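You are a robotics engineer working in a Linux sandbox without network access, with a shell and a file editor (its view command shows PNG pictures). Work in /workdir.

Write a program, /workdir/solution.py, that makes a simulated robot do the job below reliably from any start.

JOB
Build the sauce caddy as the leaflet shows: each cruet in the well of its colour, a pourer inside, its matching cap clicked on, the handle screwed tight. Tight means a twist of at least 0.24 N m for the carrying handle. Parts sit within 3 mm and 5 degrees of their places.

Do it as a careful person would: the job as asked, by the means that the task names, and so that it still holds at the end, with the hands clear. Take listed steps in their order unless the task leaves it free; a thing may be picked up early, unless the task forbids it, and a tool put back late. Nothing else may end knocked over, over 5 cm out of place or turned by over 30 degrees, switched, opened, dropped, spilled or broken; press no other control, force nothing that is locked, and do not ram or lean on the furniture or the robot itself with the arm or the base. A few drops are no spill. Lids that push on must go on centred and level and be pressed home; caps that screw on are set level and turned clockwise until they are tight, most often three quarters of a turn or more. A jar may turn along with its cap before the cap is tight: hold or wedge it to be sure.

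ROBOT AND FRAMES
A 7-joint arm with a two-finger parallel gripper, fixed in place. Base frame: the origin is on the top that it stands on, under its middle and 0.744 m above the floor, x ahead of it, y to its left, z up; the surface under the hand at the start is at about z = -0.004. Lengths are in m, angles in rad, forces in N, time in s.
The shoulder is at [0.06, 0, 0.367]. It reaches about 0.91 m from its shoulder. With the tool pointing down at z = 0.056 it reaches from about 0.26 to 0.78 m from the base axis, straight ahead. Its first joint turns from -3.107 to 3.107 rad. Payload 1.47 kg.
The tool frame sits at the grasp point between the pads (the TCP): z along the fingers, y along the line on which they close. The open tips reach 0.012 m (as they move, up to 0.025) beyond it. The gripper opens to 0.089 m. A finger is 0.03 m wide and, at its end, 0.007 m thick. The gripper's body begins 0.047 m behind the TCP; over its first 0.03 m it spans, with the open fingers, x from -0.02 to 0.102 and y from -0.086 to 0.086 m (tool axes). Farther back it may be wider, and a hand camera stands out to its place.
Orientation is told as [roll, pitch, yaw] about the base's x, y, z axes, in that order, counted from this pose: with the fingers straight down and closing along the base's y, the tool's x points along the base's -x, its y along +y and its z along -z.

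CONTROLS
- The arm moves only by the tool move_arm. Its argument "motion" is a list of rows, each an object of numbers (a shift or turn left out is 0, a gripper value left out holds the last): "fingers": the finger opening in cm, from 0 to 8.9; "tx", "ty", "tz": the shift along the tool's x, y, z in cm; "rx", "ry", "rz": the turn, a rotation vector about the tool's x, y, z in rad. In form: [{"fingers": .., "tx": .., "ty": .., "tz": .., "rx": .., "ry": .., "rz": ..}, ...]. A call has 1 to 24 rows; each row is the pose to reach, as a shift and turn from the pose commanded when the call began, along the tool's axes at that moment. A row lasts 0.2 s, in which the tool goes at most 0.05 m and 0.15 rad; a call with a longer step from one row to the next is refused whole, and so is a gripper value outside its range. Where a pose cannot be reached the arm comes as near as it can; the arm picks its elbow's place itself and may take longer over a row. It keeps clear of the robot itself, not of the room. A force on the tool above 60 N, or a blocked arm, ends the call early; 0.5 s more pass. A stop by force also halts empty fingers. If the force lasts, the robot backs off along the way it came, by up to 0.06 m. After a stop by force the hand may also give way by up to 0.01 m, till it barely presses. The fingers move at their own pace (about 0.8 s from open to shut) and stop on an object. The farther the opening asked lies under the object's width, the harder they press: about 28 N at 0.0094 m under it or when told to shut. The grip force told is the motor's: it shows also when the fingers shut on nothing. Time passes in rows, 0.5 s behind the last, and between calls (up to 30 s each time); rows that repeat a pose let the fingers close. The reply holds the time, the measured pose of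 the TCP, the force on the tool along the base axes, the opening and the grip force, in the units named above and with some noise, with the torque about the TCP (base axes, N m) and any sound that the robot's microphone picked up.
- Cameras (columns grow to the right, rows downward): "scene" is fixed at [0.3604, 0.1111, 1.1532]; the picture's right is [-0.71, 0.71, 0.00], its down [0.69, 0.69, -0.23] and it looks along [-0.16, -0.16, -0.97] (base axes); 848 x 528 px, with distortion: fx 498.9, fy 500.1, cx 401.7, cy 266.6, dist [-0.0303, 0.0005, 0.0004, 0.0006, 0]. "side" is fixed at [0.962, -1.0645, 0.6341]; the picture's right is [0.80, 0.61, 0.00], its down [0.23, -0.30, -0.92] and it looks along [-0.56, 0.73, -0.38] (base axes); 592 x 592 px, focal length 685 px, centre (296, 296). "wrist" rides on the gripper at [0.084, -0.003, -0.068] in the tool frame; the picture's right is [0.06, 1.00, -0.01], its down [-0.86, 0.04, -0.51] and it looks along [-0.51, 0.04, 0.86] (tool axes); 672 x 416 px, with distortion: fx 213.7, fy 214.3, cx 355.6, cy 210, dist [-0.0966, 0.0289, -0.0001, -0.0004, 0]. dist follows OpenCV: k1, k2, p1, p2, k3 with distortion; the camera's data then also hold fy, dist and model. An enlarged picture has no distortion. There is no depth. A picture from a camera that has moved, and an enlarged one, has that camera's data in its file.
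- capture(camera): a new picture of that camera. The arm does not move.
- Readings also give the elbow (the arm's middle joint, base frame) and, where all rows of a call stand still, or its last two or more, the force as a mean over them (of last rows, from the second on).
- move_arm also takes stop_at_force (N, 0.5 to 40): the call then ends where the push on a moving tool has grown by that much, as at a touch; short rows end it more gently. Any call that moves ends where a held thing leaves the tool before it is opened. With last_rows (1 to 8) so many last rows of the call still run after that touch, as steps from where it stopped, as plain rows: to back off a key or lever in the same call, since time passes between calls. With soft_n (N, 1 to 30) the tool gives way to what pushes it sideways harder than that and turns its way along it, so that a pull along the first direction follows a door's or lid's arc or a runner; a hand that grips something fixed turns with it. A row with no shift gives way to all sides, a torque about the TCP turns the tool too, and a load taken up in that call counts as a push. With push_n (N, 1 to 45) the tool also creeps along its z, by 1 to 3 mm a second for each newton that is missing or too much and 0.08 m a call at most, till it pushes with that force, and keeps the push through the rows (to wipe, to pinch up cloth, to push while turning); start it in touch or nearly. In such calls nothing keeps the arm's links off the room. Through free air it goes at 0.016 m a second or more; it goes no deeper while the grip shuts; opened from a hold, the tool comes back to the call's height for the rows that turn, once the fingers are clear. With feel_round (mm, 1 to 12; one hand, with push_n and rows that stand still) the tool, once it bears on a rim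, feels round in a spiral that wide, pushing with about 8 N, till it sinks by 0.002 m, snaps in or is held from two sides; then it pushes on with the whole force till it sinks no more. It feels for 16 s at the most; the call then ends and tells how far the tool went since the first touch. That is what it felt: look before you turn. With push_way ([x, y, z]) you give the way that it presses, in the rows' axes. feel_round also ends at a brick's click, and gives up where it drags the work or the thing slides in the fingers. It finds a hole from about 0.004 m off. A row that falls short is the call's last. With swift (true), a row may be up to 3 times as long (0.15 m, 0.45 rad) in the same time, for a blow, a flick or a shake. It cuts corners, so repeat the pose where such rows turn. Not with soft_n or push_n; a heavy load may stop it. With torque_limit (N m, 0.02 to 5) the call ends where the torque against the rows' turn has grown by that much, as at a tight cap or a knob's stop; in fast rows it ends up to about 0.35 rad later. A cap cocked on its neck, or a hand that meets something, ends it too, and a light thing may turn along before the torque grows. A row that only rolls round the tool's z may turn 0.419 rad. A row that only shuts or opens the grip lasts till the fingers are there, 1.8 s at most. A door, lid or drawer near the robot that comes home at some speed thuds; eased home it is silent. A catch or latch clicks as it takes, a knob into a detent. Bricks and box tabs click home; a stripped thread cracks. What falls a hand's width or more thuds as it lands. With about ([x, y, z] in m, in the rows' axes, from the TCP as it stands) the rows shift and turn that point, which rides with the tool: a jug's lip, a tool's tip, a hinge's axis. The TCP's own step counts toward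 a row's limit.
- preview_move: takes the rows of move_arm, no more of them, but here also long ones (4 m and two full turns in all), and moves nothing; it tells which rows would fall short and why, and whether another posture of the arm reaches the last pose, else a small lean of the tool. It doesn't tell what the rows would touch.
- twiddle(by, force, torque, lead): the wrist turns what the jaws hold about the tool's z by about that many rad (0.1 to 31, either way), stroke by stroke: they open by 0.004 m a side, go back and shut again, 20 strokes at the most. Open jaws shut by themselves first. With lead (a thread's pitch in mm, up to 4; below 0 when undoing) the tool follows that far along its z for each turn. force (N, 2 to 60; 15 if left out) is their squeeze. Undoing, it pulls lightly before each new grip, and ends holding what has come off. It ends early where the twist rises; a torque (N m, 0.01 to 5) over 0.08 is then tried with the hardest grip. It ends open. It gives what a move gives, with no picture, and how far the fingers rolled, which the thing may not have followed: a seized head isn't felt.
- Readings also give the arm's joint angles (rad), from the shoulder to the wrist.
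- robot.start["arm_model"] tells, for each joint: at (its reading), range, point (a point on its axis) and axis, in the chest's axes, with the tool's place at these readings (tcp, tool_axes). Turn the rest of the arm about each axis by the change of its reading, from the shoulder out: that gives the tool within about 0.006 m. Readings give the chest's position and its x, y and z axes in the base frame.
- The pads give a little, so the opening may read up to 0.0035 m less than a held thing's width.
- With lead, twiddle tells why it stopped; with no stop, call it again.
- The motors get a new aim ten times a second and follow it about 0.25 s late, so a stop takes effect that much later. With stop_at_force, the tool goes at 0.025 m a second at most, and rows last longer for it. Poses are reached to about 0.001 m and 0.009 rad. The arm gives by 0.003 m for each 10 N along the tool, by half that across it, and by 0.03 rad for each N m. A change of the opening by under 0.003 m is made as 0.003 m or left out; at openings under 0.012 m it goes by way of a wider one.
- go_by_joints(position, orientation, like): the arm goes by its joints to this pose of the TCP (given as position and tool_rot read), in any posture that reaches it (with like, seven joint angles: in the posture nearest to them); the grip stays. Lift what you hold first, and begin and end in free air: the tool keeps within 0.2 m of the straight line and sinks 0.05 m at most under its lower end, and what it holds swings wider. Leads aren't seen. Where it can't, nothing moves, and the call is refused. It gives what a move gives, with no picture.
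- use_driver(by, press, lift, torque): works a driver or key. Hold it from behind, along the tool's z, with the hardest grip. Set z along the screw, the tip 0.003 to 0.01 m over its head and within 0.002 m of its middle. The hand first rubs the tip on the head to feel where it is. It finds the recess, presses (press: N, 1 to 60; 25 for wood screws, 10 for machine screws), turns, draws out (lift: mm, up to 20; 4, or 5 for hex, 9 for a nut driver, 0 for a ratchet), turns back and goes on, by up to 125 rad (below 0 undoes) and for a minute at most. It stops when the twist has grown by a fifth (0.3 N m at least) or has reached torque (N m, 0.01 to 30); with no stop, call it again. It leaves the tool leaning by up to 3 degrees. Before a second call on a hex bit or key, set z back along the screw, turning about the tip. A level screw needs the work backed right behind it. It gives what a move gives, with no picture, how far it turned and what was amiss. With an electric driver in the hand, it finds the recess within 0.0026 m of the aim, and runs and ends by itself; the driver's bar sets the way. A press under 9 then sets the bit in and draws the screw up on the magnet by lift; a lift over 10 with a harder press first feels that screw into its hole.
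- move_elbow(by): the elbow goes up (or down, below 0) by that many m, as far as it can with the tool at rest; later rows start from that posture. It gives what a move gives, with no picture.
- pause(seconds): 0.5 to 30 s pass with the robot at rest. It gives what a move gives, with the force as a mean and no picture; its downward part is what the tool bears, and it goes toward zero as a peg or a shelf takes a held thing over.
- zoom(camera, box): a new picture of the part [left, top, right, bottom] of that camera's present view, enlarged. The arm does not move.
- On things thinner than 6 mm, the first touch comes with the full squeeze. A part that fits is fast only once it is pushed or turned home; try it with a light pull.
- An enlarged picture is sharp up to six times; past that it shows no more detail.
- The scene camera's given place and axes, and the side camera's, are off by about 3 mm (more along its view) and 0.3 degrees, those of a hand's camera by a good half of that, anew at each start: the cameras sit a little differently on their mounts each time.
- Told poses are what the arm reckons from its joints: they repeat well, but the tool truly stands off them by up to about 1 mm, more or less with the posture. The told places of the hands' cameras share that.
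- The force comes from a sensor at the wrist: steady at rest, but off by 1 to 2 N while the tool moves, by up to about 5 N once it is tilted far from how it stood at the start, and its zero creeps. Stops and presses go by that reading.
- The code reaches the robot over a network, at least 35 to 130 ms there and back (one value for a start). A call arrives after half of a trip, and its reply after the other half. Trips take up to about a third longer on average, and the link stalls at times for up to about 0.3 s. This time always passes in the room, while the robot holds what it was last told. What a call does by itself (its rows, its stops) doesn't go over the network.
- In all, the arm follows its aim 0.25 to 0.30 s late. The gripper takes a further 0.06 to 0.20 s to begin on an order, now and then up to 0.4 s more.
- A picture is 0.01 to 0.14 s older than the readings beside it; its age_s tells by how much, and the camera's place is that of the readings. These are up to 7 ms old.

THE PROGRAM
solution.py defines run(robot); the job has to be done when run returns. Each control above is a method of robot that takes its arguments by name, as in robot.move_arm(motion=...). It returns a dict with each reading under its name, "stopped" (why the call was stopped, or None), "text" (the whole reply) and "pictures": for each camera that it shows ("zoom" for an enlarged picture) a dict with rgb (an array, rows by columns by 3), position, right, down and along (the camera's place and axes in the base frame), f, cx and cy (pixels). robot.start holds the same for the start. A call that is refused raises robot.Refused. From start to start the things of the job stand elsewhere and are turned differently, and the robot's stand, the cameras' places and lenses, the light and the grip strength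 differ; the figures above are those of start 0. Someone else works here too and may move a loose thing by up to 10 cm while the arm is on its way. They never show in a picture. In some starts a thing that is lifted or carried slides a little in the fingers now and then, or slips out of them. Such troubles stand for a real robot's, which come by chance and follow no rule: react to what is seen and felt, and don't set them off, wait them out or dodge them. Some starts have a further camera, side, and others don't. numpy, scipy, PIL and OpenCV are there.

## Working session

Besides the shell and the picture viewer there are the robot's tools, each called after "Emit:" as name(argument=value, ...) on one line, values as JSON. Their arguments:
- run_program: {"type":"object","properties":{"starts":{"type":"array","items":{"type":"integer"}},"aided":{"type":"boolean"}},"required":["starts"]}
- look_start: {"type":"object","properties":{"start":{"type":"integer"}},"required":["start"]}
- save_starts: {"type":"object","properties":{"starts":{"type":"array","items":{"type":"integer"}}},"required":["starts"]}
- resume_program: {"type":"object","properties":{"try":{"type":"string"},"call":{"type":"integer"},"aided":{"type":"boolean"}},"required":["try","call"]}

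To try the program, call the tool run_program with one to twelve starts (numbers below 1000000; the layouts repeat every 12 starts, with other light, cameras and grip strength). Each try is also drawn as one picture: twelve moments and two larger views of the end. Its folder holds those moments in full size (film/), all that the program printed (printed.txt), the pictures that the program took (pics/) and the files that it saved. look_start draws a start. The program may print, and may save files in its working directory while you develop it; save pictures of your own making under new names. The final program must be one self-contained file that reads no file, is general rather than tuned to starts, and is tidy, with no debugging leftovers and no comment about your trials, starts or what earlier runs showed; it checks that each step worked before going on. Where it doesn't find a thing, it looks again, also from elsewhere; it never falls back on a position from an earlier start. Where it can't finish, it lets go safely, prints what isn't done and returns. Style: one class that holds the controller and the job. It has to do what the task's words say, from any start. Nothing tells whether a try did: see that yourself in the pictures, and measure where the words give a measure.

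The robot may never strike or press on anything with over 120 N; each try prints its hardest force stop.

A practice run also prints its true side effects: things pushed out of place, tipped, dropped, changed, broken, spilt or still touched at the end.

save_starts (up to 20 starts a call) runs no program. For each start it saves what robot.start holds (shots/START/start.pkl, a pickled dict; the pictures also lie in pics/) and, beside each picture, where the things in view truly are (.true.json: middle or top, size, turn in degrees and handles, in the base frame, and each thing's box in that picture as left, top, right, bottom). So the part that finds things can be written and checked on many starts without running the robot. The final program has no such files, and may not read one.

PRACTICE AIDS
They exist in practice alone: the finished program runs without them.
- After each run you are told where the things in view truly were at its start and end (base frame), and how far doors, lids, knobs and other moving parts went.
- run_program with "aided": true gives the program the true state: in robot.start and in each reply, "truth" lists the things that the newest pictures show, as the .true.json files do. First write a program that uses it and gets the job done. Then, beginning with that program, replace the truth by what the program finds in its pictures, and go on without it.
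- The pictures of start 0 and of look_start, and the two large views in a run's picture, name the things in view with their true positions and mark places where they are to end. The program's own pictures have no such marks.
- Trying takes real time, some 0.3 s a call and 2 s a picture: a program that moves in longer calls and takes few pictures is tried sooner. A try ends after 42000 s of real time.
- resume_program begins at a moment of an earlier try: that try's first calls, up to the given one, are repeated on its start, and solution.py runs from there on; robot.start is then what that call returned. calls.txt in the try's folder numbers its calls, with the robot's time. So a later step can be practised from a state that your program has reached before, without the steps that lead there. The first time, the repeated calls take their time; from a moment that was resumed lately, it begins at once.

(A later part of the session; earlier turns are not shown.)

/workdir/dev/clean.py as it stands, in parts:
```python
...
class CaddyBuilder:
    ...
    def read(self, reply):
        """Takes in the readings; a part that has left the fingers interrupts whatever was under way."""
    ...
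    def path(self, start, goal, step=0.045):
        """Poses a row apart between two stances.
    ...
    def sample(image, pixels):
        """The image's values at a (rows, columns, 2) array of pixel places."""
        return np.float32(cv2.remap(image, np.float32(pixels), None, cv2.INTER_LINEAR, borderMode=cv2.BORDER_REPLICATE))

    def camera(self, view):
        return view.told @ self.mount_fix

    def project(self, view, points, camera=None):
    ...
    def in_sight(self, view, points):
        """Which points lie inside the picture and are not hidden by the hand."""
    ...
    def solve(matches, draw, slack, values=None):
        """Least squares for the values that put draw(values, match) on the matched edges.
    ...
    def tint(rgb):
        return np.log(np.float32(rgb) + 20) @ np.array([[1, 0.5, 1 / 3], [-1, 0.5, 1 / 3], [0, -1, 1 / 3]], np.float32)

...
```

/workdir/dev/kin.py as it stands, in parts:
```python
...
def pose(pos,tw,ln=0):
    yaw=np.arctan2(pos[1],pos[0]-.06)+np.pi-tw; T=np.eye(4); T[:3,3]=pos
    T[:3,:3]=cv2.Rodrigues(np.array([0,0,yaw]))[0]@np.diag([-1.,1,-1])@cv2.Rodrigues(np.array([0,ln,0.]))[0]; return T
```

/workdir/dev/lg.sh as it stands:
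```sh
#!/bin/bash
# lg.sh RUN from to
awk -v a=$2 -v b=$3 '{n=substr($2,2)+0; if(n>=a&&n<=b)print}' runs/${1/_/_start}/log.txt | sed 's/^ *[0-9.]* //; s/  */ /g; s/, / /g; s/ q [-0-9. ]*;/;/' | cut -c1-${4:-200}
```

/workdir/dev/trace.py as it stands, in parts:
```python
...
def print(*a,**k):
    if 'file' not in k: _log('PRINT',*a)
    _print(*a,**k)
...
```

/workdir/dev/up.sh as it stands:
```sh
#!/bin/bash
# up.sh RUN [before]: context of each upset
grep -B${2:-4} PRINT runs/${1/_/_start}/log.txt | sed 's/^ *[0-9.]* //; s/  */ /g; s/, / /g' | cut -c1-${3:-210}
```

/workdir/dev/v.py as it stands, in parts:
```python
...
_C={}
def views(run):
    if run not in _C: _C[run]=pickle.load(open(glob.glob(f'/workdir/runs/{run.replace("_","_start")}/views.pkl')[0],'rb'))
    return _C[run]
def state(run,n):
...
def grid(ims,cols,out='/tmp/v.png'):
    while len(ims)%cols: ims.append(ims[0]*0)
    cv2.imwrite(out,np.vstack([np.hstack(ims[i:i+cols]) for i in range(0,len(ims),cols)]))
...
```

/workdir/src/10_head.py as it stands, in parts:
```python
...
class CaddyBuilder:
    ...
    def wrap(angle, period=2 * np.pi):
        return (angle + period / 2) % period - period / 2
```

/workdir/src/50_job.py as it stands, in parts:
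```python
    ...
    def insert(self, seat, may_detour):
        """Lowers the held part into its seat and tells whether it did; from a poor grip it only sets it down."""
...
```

View /tmp/v.png

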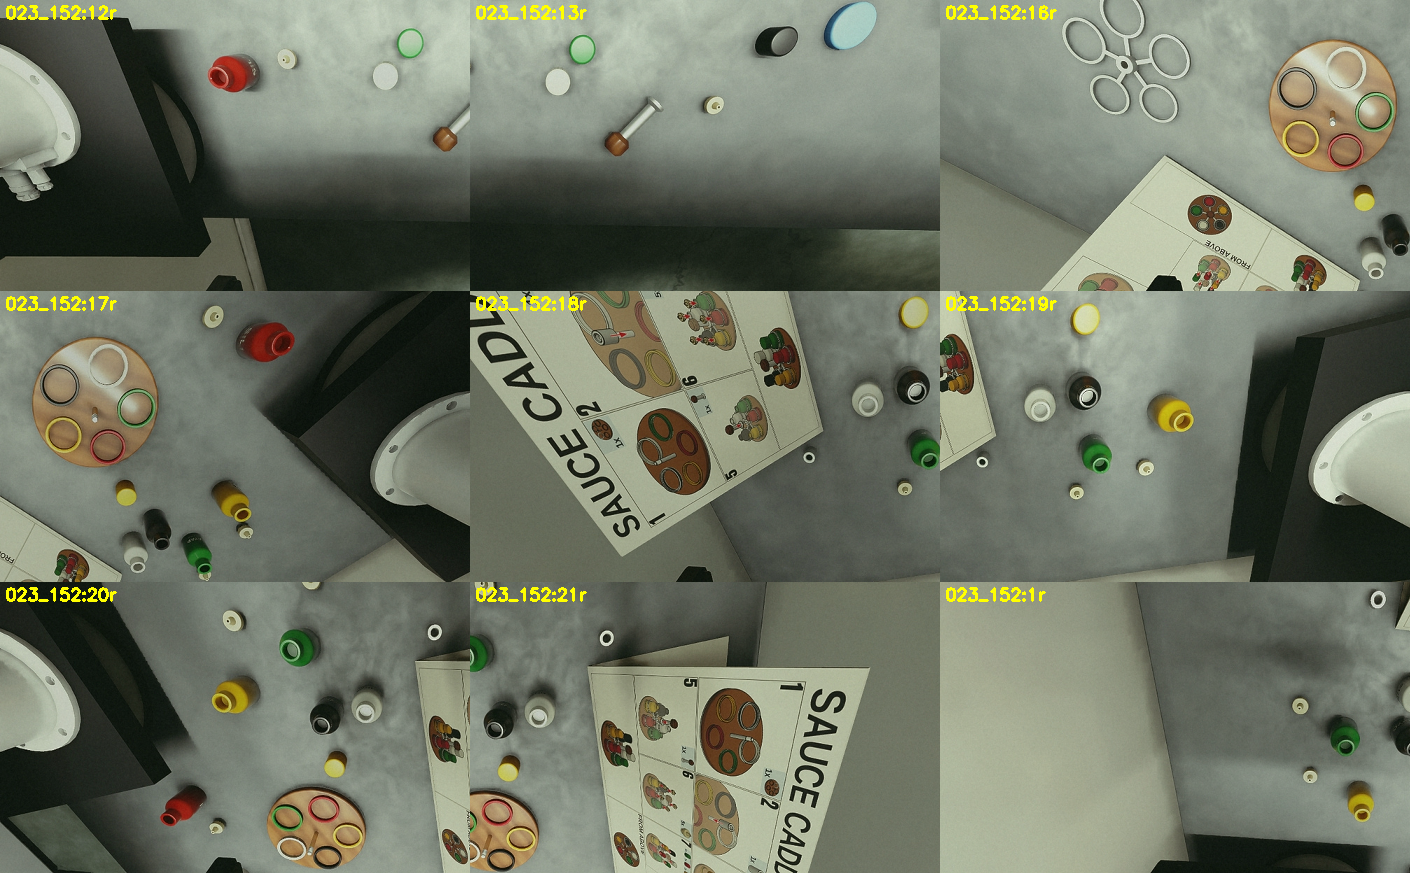

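```bash
cd /workdir && cat > /tmp/tri.py <<'E'
import sys; sys.path.insert(0,'dev')
from v import *
def ray(n,u):
    b,v=state('023_152',n); c=b.camera(v); d=c[:3,:3]@np.r_[(np.array(u)-v.centre)/v.focal,1]; return c[:3,3],d/np.linalg.norm(d),b
def tri(*R):
    A=sum(np.eye(3)-np.outer(d,d) for _,d,_ in R); B=sum((np.eye(3)-np.outer(d,d))@p for p,d,_ in R); x=np.linalg.solve(A,B)
    print(x,[np.linalg.norm(np.cross(x-p,d)).round(4) for p,d,_ in R]); return x
tl=tri(ray(18,(217,377)),ray(21,(571,123))); bl=tri(ray(18,(504,200)),ray(21,(170,121)),ray(16,(600,399)))
p,d,b=ray(16,(321,221)); br=p+d*(bl[2]-p[2])/d[2]; print(br,np.linalg.norm(br-bl),np.linalg.norm(tl-bl),np.degrees(np.arcsin((tl-bl)[2]/np.linalg.norm(tl-bl))),b.table)
p,d,b=ray(21,(369,77)); f=p+d*(b.table-p[2])/d[2]; print(f,np.linalg.norm(f-bl))
ims=[cv2.resize(cv2.imread(f'shots/{k}/pics/000_scene.png'),None,fx=.42,fy=.42,interpolation=cv2.INTER_AREA) for k in range(12)]
grid(ims,4)
E
python3 /tmp/tri.py
```

```text
[ 0.617 -0.089  0.233] [np.float64(0.001), np.float64(0.001)]
[ 0.477 -0.082 -0.008] [np.float64(0.0027), np.float64(0.0018), np.float64(0.0012)]
[ 0.458 -0.473 -0.008] 0.3914430521483707 0.2791815055675184 60.06050275525133 -0.01102540818761781
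[ 0.656 -0.091 -0.011] 0.1789492479954104
```

View /tmp/v.png

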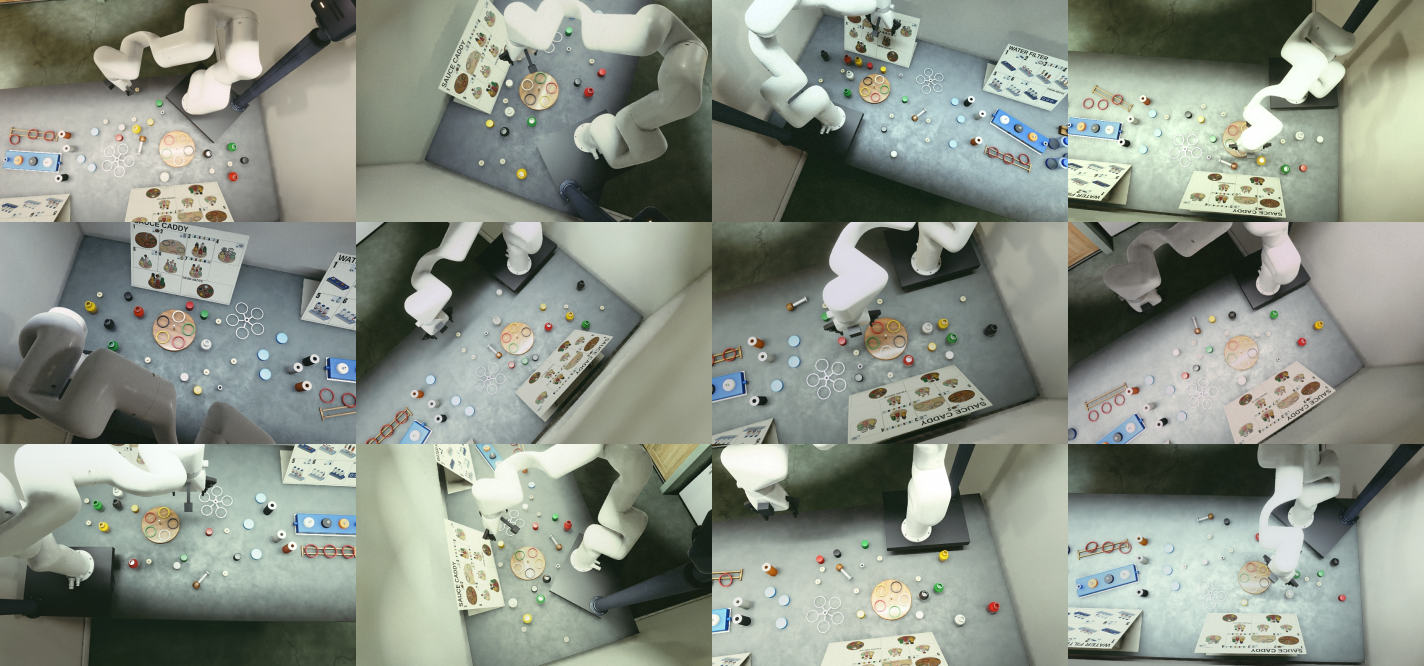

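```bash
cd /workdir && cat > dev/t_leaf.py <<'E'
import sys,time; sys.path.insert(0,'dev')
from v import *
import v as V
def find(b,views,W,H,tilt=np.pi/3,start=None):
    lights=[cv2.blur(b.tint(v.rgb)[...,2],(3,3)) for v in views]
    def card(places,across,up):
        back,side,yaw=places.T[...,None]
        spot=(back+up*np.cos(tilt)+1j*(side+across))*np.exp(1j*yaw)
        return np.float32(np.dstack([spot.real,spot.imag,up*np.sin(tilt)+0*yaw])+b.base.pose[:3,3])
    share=np.linspace(0.05,0.95,10)
    def contrast(places,margin):
        rims=[card(places,np.r_[(share-.5)*W,np.repeat([-1,1],10)*(W/2+m)],np.r_[np.full(10,-m),share*H,share*H]) for m in(-margin,margin)]
        total=0
        for v,light in zip(views,lights):
            i,o=(b.project(v,r) for r in rims)
            seen=((i>0)&(i<v.size)&(o>0)&(o<v.size)).all(-1)
            total+=(np.clip(b.sample(light,i)-b.sample(light,o),-.2,.2)*seen).sum(1)
        return total
    steps=np.array([.015,.02,.08])
    if start is None:
        places=np.mgrid[7:27,-10:11,0:78].reshape(3,-1).T*steps
        c=contrast(places,.012); best=places[c.argmax()]
        far=abs(b.wrap(places[:,2]-best[2]))>.4; second=c[far].max(); first=c.max()
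    else: best=start; first=second=0
    for f in (2,6):
        places=best+np.mgrid[-4:5,-4:5,-4:5].reshape(3,-1).T*steps/f
        c=contrast(places,.012/f); best=places[c.argmax()]
    return best,first,second,c.max(),card(best[None],np.array([-W/2,W/2]),np.zeros(2))[0,:,:2]
for d in sorted(glob.glob('runs/02[03]_*'),key=lambda d:int(d.split('start')[1])%12):
    run=d[5:].replace('start',''); D=views(run)
    ns=[i for i,x in enumerate(D) if len(x['parts'])==1][:12]
    vs=[state(run,n)[1] for n in ns]; b,_=state(run,ns[0]); t=time.time()
    r=find(b,vs,.42*b.scale,.297*b.scale); t=time.time()-t
    Ws=np.arange(.36,.47,.005); c=[find(b,vs,W,W*.707,start=r[0])[3] for W in Ws]
    print(run,int(run[4:])%12,'s%.2f'%b.scale,r[0],'%.1f %.1f fine %.1f'%r[1:4],r[4].ravel(),'bestW %.3f %.1f t%.1f'%(Ws[np.argmax(c)],max(c),t)); V._C.clear()
E
python3 dev/t_leaf.py
```

```text
020_132 0 s1.08 [ 0.188 -0.037  0.867] 9.8 7.7 fine 12.4 [0.607 0.074 0.261 0.368] bestW 0.375 15.7 t1.3
023_156 0 s1.08 [ 0.188 -0.033  0.867] 10.4 6.8 fine 16.5 [0.604 0.076 0.258 0.37 ] bestW 0.450 17.2 t1.3
023_157 1 s1.08 [ 0.188 -0.043  0.813] 10.2 8.0 fine 9.7 [0.689 0.041 0.358 0.354] bestW 0.365 12.1 t1.3
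020_133 1 s1.08 [ 0.188 -0.04   0.813] 12.1 5.9 fine 11.6 [0.687 0.044 0.357 0.356] bestW 0.370 13.5 t1.3
023_158 2 s0.98 [0.188 0.06  0.04 ] 10.1 9.5 fine 16.3 [ 0.504 -0.252  0.488  0.16 ] bestW 0.410 16.9 t1.3
020_134 2 s0.99 [0.188 0.063 0.027] 12.6 7.9 fine 13.9 [ 0.503 -0.253  0.492  0.162] bestW 0.410 15.9 t1.3
023_159 3 s1.07 [ 0.188 -0.013  6.187] 15.5 7.3 fine 8.8 [ 0.444 -0.542  0.487 -0.096] bestW 0.380 10.1 t1.3
020_147 3 s1.07 [ 0.185 -0.01   6.173] 13.4 9.4 fine 11.8 [ 0.438 -0.54   0.487 -0.095] bestW 0.365 13.3 t1.3
020_148 4 s1.04 [ 0.088 -0.1    0.347] 8.3 7.5 fine 4.9 [ 0.493 -0.561  0.345 -0.151] bestW 0.400 5.9 t1.3
023_160 4 s1.04 [ 0.088 -0.1    0.347] 10.9 9.1 fine 6.4 [ 0.493 -0.561  0.345 -0.151] bestW 0.360 7.6 t1.3
020_137 5 s0.96 [0.135 0.2   1.147] 9.2 7.7 fine 5.2 [ 0.348 -0.169 -0.019 -0.003] bestW 0.435 6.7 t1.3
023_149 5 s0.96 [0.135 0.193 1.187] 8.4 8.4 fine 5.7 [ 0.349 -0.169 -0.024 -0.018] bestW 0.420 6.6 t1.3
020_149 5 s0.96 [0.135 0.19  1.2  ] 8.9 8.1 fine 5.9 [ 0.35  -0.169 -0.025 -0.023] bestW 0.415 6.8 t1.3
023_161 5 s0.96 [0.125 0.203 1.107] 9.1 8.7 fine 5.7 [ 0.345 -0.179 -0.016  0.001] bestW 0.380 6.5 t1.4
023_162 6 s1.03 [0.188 0.027 0.   ] 8.6 7.4 fine 12.8 [ 0.493 -0.44   0.493 -0.009] bestW 0.360 14.6 t1.4
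023_152 8 s0.94 [ 0.207  0.033 -0.027] 12.7 7.6 fine 9.2 [ 0.464 -0.48   0.474 -0.083] bestW 0.390 9.8 t1.3
020_152 8 s0.94 [ 0.207  0.037 -0.027] 13.2 7.7 fine 11.1 [ 0.464 -0.475  0.474 -0.081] bestW 0.395 10.5 t1.3
020_153 9 s1.06 [ 0.175 -0.033  0.773] 10.3 6.5 fine 11.6 [0.614 0.062 0.303 0.381] bestW 0.370 14.4 t1.3
020_154 10 s0.94 [ 0.147 -0.053  0.027] 10.7 7.7 fine 10.6 [ 0.483 -0.375  0.473  0.02 ] bestW 0.365 12.1 t1.3
023_155 11 s0.93 [0.177 0.01  0.747] 11.6 8.4 fine 11.5 [0.677 0.017 0.413 0.302] bestW 0.440 12.3 t1.2
```

```bash
cd /workdir && cat > /tmp/l.py <<'E'
import sys; sys.path.insert(0,'dev')
from v import *
ims=[]
for run in ['023_160','023_161','023_157']:
    D=views(run); ns=[i for i,x in enumerate(D) if len(x['parts'])==1][:12]
    for n in ns: ims.append(cv2.resize(state(run,n)[1].rgb[:,:,::-1],None,fx=.35,fy=.35,interpolation=cv2.INTER_AREA))
grid(ims,6)
E
python3 /tmp/l.py
```

```text
(no output)
```

View /tmp/v.png

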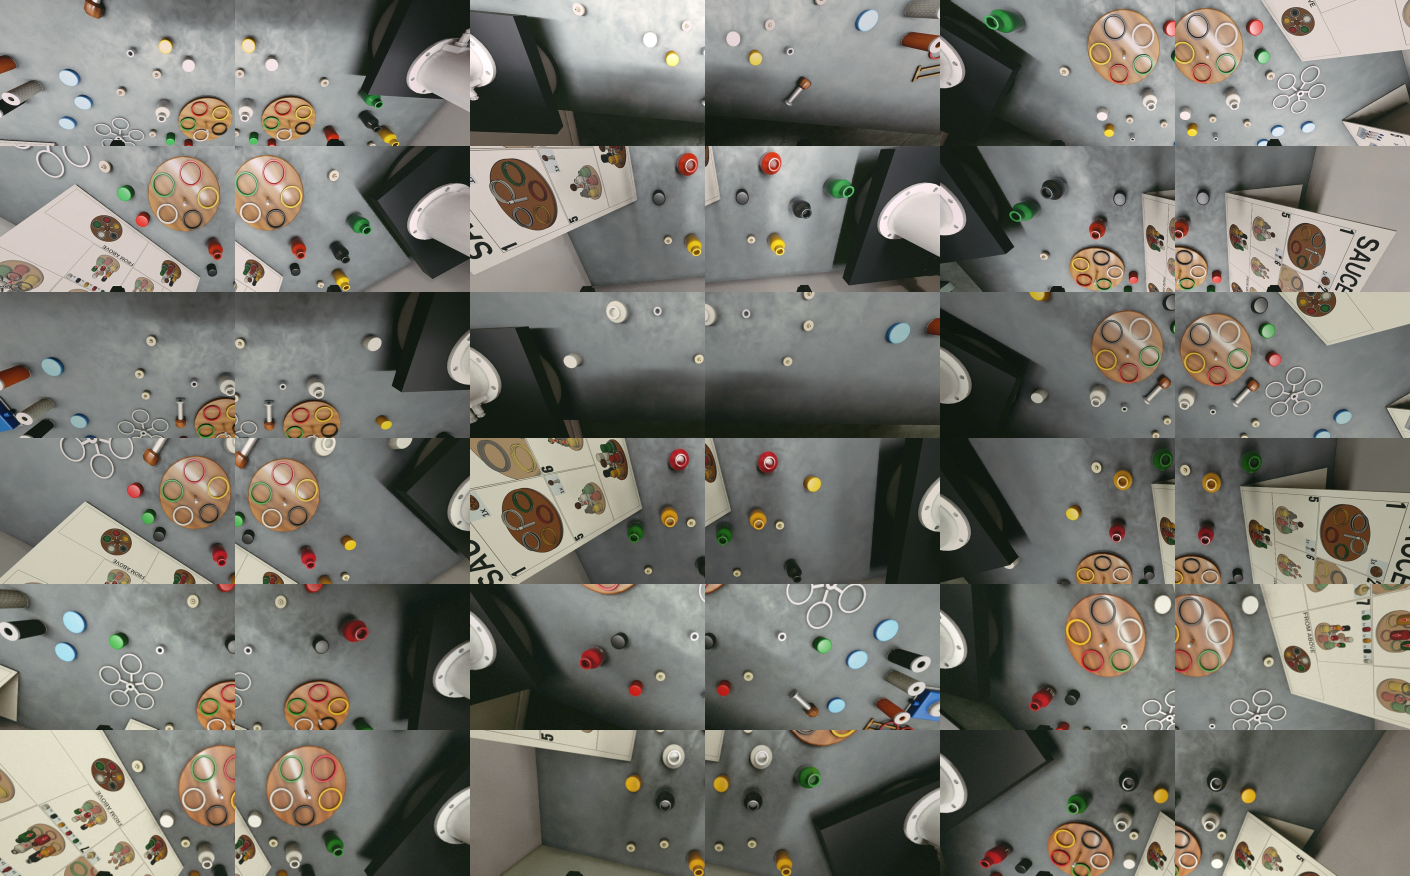

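```bash
cd /workdir && cat > dev/t_leaf.py <<'E'
import sys,time; sys.path.insert(0,'dev')
from v import *
import v as V
def card(b,places,across,up,m=0):
    back,left,right,yaw,tilt,H=places.T[...,None]
    up=up*(H+2*m)-m
    spot=(back+up*np.cos(tilt)+1j*((left+m)*across-(right+m)*(1-across)))*np.exp(1j*yaw)
    return np.float32(np.dstack([spot.real,spot.imag,up*np.sin(tilt)])+b.base.pose[:3,3])
def find(b,views):
    lights=[cv2.blur(b.tint(v.rgb)@np.float32([0,4,1]),(3,3)) for v in views]
    share=np.linspace(0.05,0.95,10)
    def contrast(places,margin,top=1):
        A,U=np.r_[share,0*share,0*share+1],np.r_[0*share,top*share,top*share]
        if top==1: A,U=np.r_[A,share],np.r_[U,0*share+1]
        rims=[card(b,places,A,U,m) for m in(-margin,margin)]
        total=0
        for v,light in zip(views,lights):
            i,o=(b.project(v,r) for r in rims)
            seen=((i>0)&(i<v.size)&(o>0)&(o<v.size)).all(-1)
            total+=((np.clip(b.sample(light,i)-b.sample(light,o),0,.4)-.1)*seen).sum(1)
        return total
    back,side,yaw=np.mgrid[.1:.4:.015,-.2:.2:.02,0:6.28:.08].reshape(3,-1)
    places=np.column_stack([back,.2+side,.2-side,yaw,0*yaw+1.05,0*yaw+.28])
    c=contrast(places,.015,.5); best=places[c.argmax()]
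    far=abs(b.wrap(places[:,3]-best[3]))>.4; second=c[far].max(); first=c.max()
    rng=np.random.default_rng(0)
    for m in (.012,.008,.006,.004,.003,.002,.002):
        places=best+rng.normal(size=(1500,6))*m*[1,2,2,5,8,4]
        c=contrast(places,m); best=places[np.argsort(-c)[:15]].mean(0)
    return best,first,second,c.max()
for d in sorted(glob.glob('runs/02[03]_*')+glob.glob('runs/019_*139'),key=lambda d:int(d.split('start')[1])%12):
    run=d[5:].replace('start',''); D=views(run)
    ns=[i for i,x in enumerate(D) if len(x['parts'])==1][:12]
    vs=[state(run,n)[1] for n in ns]; b,_=state(run,ns[0]); t=time.time()
    r=find(b,vs); t=time.time()-t
    print(run,int(run[4:])%12,'s%.2f'%b.scale,r[0],'W %.3f'%r[0][1:3].sum(),'%.1f %.1f fine %.1f'%r[1:4]); V._C.clear()
E
python3 dev/t_leaf.py
```

```text
Traceback (most recent call last):
  File "/workdir/dev/t_leaf.py", line 35, in <module>
    r=find(b,vs); t=time.time()-t
  File "/workdir/dev/t_leaf.py", line 24, in find
    c=contrast(places,.015,.5); best=places[c.argmax()]
  File "/workdir/dev/t_leaf.py", line 20, in contrast
    total+=((np.clip(b.sample(light,i)-b.sample(light,o),0,.4)-.1)*seen).sum(1)
                     ~~~~~~~~^^^^^^^^^
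  File "<string>", line 507, in sample
cv2.error: OpenCV(4.12.0) /io/opencv/modules/imgproc/src/imgwarp.cpp:1713: error: (-215:Assertion failed) dst.cols < SHRT_MAX && dst.rows < SHRT_MAX && src.cols < SHRT_MAX && src.rows < SHRT_MAX in function 'remap'
```

```bash
cd /workdir && sed -i 's/-.2:.2:.02,0:6.28:.08/-.2:.2:.025,0:6.28:.08/' dev/t_leaf.py && python3 dev/t_leaf.py
```

```text
020_132 0 s1.08 [0.187 0.193 0.259 0.863 1.071 0.227] W 0.452 26.6 14.7 fine 26.3
023_156 0 s1.08 [0.187 0.193 0.181 0.865 1.061 0.244] W 0.374 25.3 14.4 fine 25.6
023_157 1 s1.08 [0.185 0.188 0.255 0.798 1.072 0.184] W 0.443 19.4 15.2 fine 23.1
020_133 1 s1.08 [0.186 0.188 0.196 0.802 1.088 0.191] W 0.384 22.5 14.8 fine 24.3
023_158 2 s0.98 [0.188 0.264 0.144 0.038 1.073 0.217] W 0.408 29.1 15.8 fine 29.9
020_134 2 s0.99 [0.188 0.264 0.146 0.036 1.068 0.211] W 0.410 28.5 14.7 fine 28.4
023_159 3 s1.07 [0.184 0.214 0.156 6.168 1.083 0.191] W 0.370 24.1 13.5 fine 19.3
020_147 3 s1.07 [0.184 0.212 0.143 6.176 1.065 0.24 ] W 0.354 23.1 17.2 fine 24.3
020_148 4 s1.04 [0.168 0.237 0.188 6.234 1.064 0.236] W 0.426 22.1 12.8 fine 21.5
023_160 4 s1.04 [ 0.168  0.237  0.159 -0.046  1.073  0.229] W 0.396 22.3 13.8 fine 21.1
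020_137 5 s0.96 [0.184 0.243 0.131 6.223 1.08  0.23 ] W 0.374 22.8 14.9 fine 20.4
023_149 5 s0.96 [ 0.184  0.241  0.205 -0.053  1.069  0.227] W 0.447 21.6 12.8 fine 25.5
020_149 5 s0.96 [0.184 0.242 0.116 6.226 1.067 0.238] W 0.358 21.4 14.3 fine 23.1
023_161 5 s0.96 [0.18  0.149 0.208 6.221 1.045 0.182] W 0.357 20.1 12.4 fine 12.7
023_162 6 s1.03 [ 0.188  0.243  0.112 -0.004  1.082  0.204] W 0.354 24.0 12.5 fine 23.3
019_139 7 s1.01 [0.19  0.226 0.13  0.057 1.064 0.24 ] W 0.356 24.2 14.2 fine 23.5
023_152 8 s0.94 [0.204 0.237 0.155 6.239 1.061 0.206] W 0.392 30.1 16.3 fine 20.0
020_152 8 s0.94 [ 0.205  0.238  0.153 -0.041  1.082  0.203] W 0.391 30.5 14.9 fine 23.4
020_153 9 s1.06 [0.176 0.188 0.234 0.777 1.083 0.201] W 0.422 31.4 14.2 fine 30.9
020_154 10 s0.94 [0.148 0.147 0.225 0.014 1.068 0.17 ] W 0.372 33.3 17.8 fine 22.0
023_155 11 s0.93 [0.177 0.205 0.232 0.746 1.066 0.208] W 0.436 19.7 12.7 fine 24.0
```

```bash
cd /workdir && cat > /tmp/l2.py <<'E'
src=open('dev/t_leaf.py').read(); exec(src[:src.index('for d in sorted')])
ims=[]
for run in ['020_132','023_157','023_159','023_160','023_161','023_162']:
    D=views(run); ns=[i for i,x in enumerate(D) if len(x['parts'])==1][:12]
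    vs=[state(run,n)[1] for n in ns]; b,_=state(run,ns[0]); best=find(b,vs)[0]
    P=np.array([[best[0],.3,.3,best[3],np.pi/3,1]]); pts=np.vstack([card(b,P,np.linspace(1,0,300),np.full(300,u)) for u in np.arange(.34,-.02,-.002)])
    rs=[b.sample(v.rgb,b.project(v,pts))[...,::-1]*b.in_sight(v,pts)[...,None] for v in vs]
    rs=[rs[k] for k in (5,6,8,11)]
    for r in rs:
        r=np.ascontiguousarray(r,np.uint8); r[::25,::25]=(255,0,255); r[1::25,::25]=(255,0,255); ims.append(r)
    V._C.clear()
grid(ims,4)
E
python3 /tmp/l2.py
```

```text
(no output)
```

View /tmp/v.png

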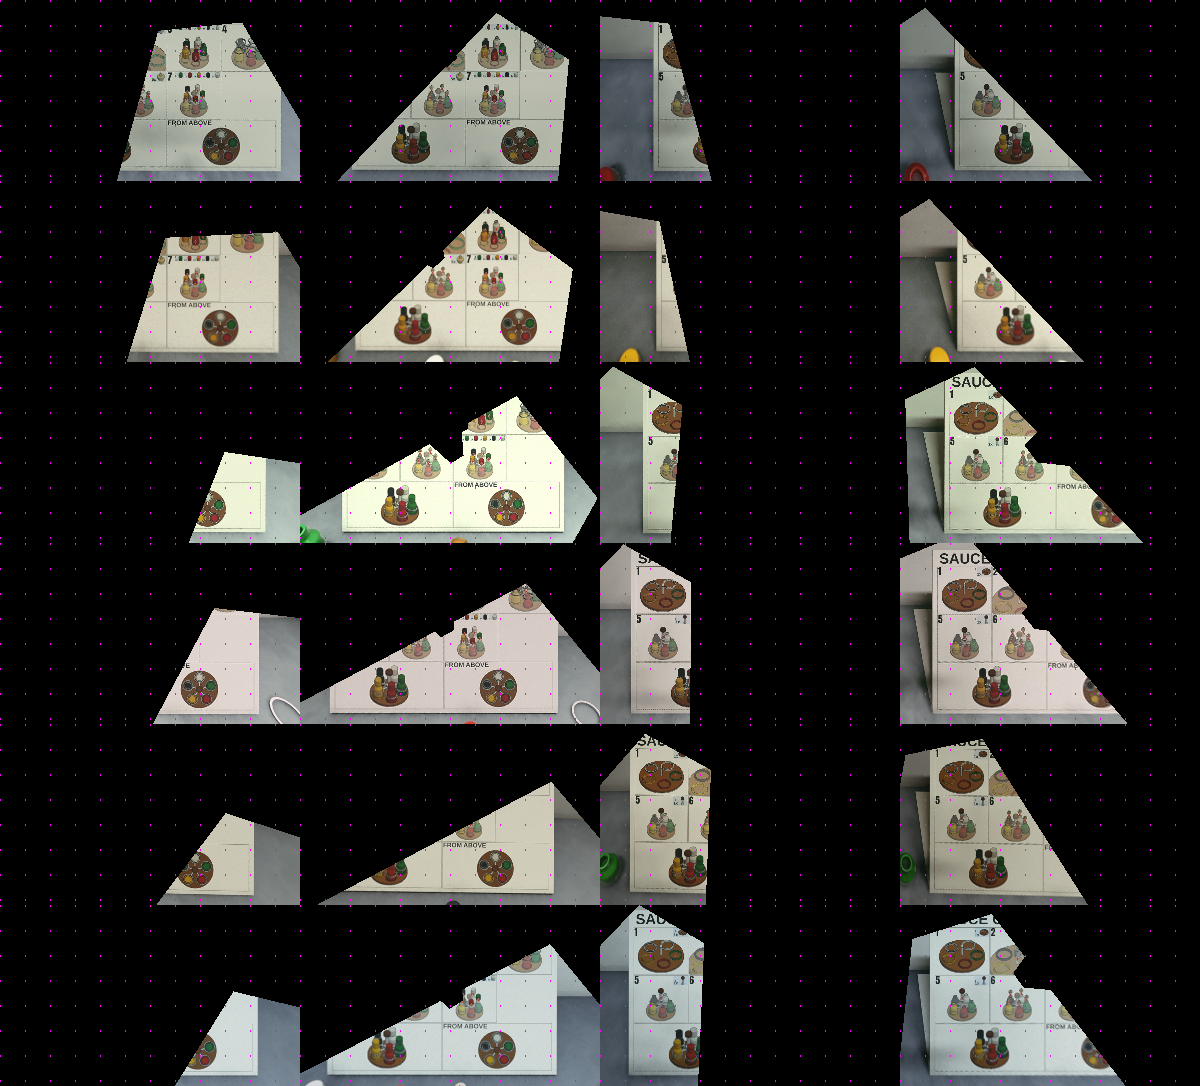

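```bash
cd /workdir && dev/lg.sh 023_158 451 470 130 | grep "POSE\|fit view.* pourer\|insp" | tail -12; N=$(dev/lg.sh 023_158 470 470 | grep -o "view[0-9]*" | tr -d view | head -1); python3 dev/v.py 023_158:$((N-2))r,$((N-1))r,${N}r,$((N+1))r,$((N+2))r,$((N+3))r; dev/up.sh 023_162 3 150 | sed 's/ q [-0-9. ]*;//'
```

```text
#451 > inspect pourer/None@[338.7 -0.0 -0.7] [0.3081 0.0817 0.0103]
#452 POSE P[0.308 0.082 0.114 -2.25 0.0] cost 2.2012 2.2012
#455 POSE P[0.332 0.099 0.109 -0.27 -0.3] cost 2.5539 2.5539
#460 POSE P[0.308 0.082 0.114 0.45 0.0] cost 2.1163 2.1163
#465 POSE P[0.317 0.122 0.147 2.226 0.3] cost 2.7839 2.7839
#470 < inspect False
#119 > insert P[-0.048 0.035 0.018 -0.313 3.142] True
#120 POSE P[0.25 -0.274 0.063 2.101 -0.01] cost 0.4117 0.4117
#121 . m2 P[0.426 -0.192 0.15 2.405 -0.004] g32.3 F [-0.4 -0.3 0.0] Mz 0.00 STOP stopped in row 2: the held thing le
#121 PRINT Trying again: the cruet slipped out of the fingers.
--
#155 > set_down P[-0.048 0.035 0.018 -0.313 3.142]
#156 POSE P[0.092 -0.345 0.043 1.964 1.091] cost 4.4635 4.4635
#157 . m3 P[0.418 -0.143 0.156 -2.322 -0.201] g32.8 F [-0.2 -0.5 0.2] Mz 0.00 STOP heard: thud | stopped in row 3: 
#157 PRINT Trying again: the cruet slipped out of the fingers.
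--
#187 confirm view59 cruet 0.68 shown 1.00 d [-0.1 -0.4 -0.1] yaw 0.001
#188 . m5 {'stop_at_force': 6} P[0.425 -0.188 0.024 -2.458 -0.206] g60.8 F [0.2 -0.4 0.7] Mz 0.02 STOP stopped in
#189 . m3 P[0.425 -0.188 0.024 -2.457 -0.204] g60.8 F [0.2 -0.2 0.9] Mz 0.02 
#189 PRINT Trying again: the hand did not get where it was sent.
--
#320 > insert P[0.018 0.057 0.018 -0.937 3.142] True
#321 POSE P[0.267 -0.206 0.061 0.301 -0.006] cost 0.5244 0.5244
#322 . m2 P[0.32 -0.004 0.149 -0.899 -0.003] g32.8 F [-0.2 -0.7 0.2] Mz 0.00 STOP heard: thud | stopped in row 2: t
#322 PRINT Trying again: the cruet slipped out of the fingers.
--
#425 > insert P[0.018 0.057 0.018 -0.937 3.142] False
#426 POSE P[0.267 -0.205 0.063 -2.247 -0.009] cost 0.5112 0.5112
#427 . m2 P[0.091 -0.344 0.15 -0.158 -0.0] g32.8 F [-0.3 -0.5 0.2] Mz -0.01 STOP heard: thud | stopped in row 2: 
#427 PRINT Trying again: the cruet slipped out of the fingers.
--
#1068 fit view259 cap 0.72 shown 1.00 d [0.1 -0.8 0.8] rot [0.001 0.014 0.0]
#1068 fit view259 cap 0.73 shown 1.00 d [0.1 -0.8 0.8] rot [0.001 0.014 0.0]
#1068 SEATED cap 0.7297 [0.0536 -0.7926 0.7675] 0.0145
#1068 PRINT The caddy is built.Traceback (most recent call last):
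  File "/workdir/dev/v.py", line 31, in <module>
    b,v=state(run,int(n.rstrip('r')))
                  ~~~^^^^^^^^^^^^^^^
ValueError: invalid literal for int() with base 10: ''
```

View /tmp/v.png

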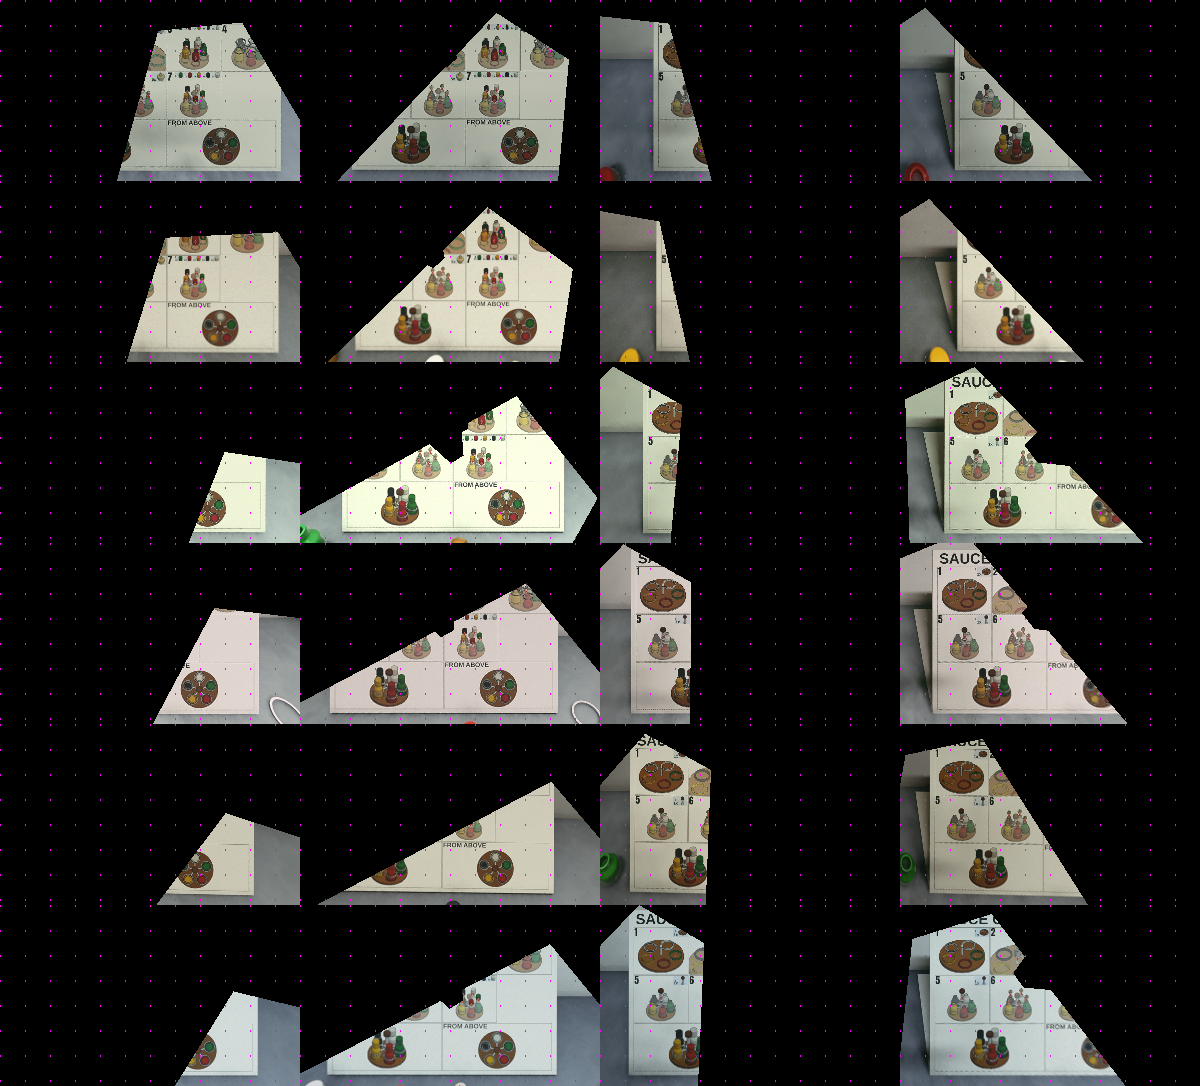

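```bash
cd /workdir && python3 - <<'E'
import sys; sys.path.insert(0,'dev')
from v import *
ns=[i for i,d in enumerate(views('023_158')) if 451<d['call']<=470]; print(ns)
grid([cv2.resize(state('023_158',n)[1].rgb[100:316,230:446,::-1],None,fx=1.4,fy=1.4) for n in ns],4)
E
grep -B2 "PRINT.*slipped" runs/0{17,18,19,20,23}*/log.txt | grep -v PRINT | sed 's/runs.//; s/.log.txt//; s/  */ /g; s/, / /g; s/ q [-0-9. ]*;//; s/ F \[.*Mz//' | cut -c1-130 | grep -v "^--"
```

```text
[108, 109, 110, 111]
018_start121- 687.1 #429 . m3 P[0.485 -0.169 0.04 0.74 -0.23] g18.0 0.03 
018_start121- 688.3 #430 . m3 P[0.488 -0.177 0.079 0.725 -0.23] g8.7 0.02 STOP stopped in row 3: the held thing left the tool; the
018_start128- 323.5 #198 . m2 P[0.502 -0.052 0.128 -2.249 -0.002] g16.8 -0.01 
018_start128- 324.8 #199 . m12 P[0.412 -0.105 0.129 -2.117 0.159] g7.2 0.01 STOP stopped in row 5: the held thing left the tool; t
019_start138- 445.6 #263 . m3 P[0.395 -0.532 0.042 -0.001 0.002] g22.4 0.00 
019_start138- 446.8 #264 . m2 P[0.395 -0.533 0.082 -0.001 0.002] g12.1 0.00 STOP stopped in row 2: the held thing left the tool; t
020_start147- 343.9 #222 . m3 P[0.322 -0.58 0.049 -1.801 0.0] g22.8 -0.02 
020_start147- 345.1 #223 . m3 P[0.323 -0.581 0.09 -1.801 -0.002] g12.8 -0.01 STOP stopped in row 3: the held thing left the tool; 
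020_start149- 388.6 #253 POSE P[0.109 -0.333 0.019 -0.138 0.199] cost 7.7383 7.7383
020_start149- 388.6 #254 . m2 P[0.271 -0.417 0.138 -1.073 0.202] g21.6 -0.01 STOP heard: thud thud | stopped in row 2: the held th
020_start153- 801.7 #502 . m3 P[0.16 0.432 0.055 0.299 0.403] g24.3 -0.03 
020_start153- 803.0 #503 . m2 P[0.152 0.418 0.092 0.311 0.403] g14.4 -0.03 STOP stopped in row 2: the held thing left the tool; th
023_start149- 395.2 #255 . m3 P[0.279 -0.417 0.039 -1.057 0.207] g32.4 -0.01 
023_start149- 396.4 #256 . m3 P[0.27 -0.416 0.078 -1.074 0.207] g21.2 -0.02 STOP stopped in row 3: the held thing left the tool; t
023_start158- 731.6 #437 . m3 P[0.325 0.07 0.209 0.636 0.003] g22.4 -0.02 
023_start158- 732.8 #438 . m3 P[0.335 0.001 0.21 0.236 -0.003] g11.9 -0.02 STOP heard: thud | stopped in row 3: the held thing lef
023_start161- 146.1 #85 . m2 {'stop_at_force': 6} P[0.292 -0.291 0.098 0.307 -0.028] g16.7 0.01 
023_start161- 148.0 #86 . m22 {'stop_at_force': 5} P[0.292 -0.293 0.058 0.304 -0.028] g7.7 0.01 STOP stopped in row 16: the force
023_start162- 199.7 #120 POSE P[0.25 -0.274 0.063 2.101 -0.01] cost 0.4117 0.4117
023_start162- 199.7 #121 . m2 P[0.426 -0.192 0.15 2.405 -0.004] g32.3 0.00 STOP stopped in row 2: the held thing left the tool; th
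023_start162- 252.1 #156 POSE P[0.092 -0.345 0.043 1.964 1.091] cost 4.4635 4.4635
023_start162- 252.1 #157 . m3 P[0.418 -0.143 0.156 -2.322 -0.201] g32.8 0.00 STOP heard: thud | stopped in row 3: the held thing l
023_start162- 466.5 #321 POSE P[0.267 -0.206 0.061 0.301 -0.006] cost 0.5244 0.5244
023_start162- 466.5 #322 . m2 P[0.32 -0.004 0.149 -0.899 -0.003] g32.8 0.00 STOP heard: thud | stopped in row 2: the held thing le
023_start162- 623.7 #426 POSE P[0.267 -0.205 0.063 -2.247 -0.009] cost 0.5112 0.5112
023_start162- 623.7 #427 . m2 P[0.091 -0.344 0.15 -0.158 -0.0] g32.8 -0.01 STOP heard: thud | stopped in row 2: the held thing lef
```

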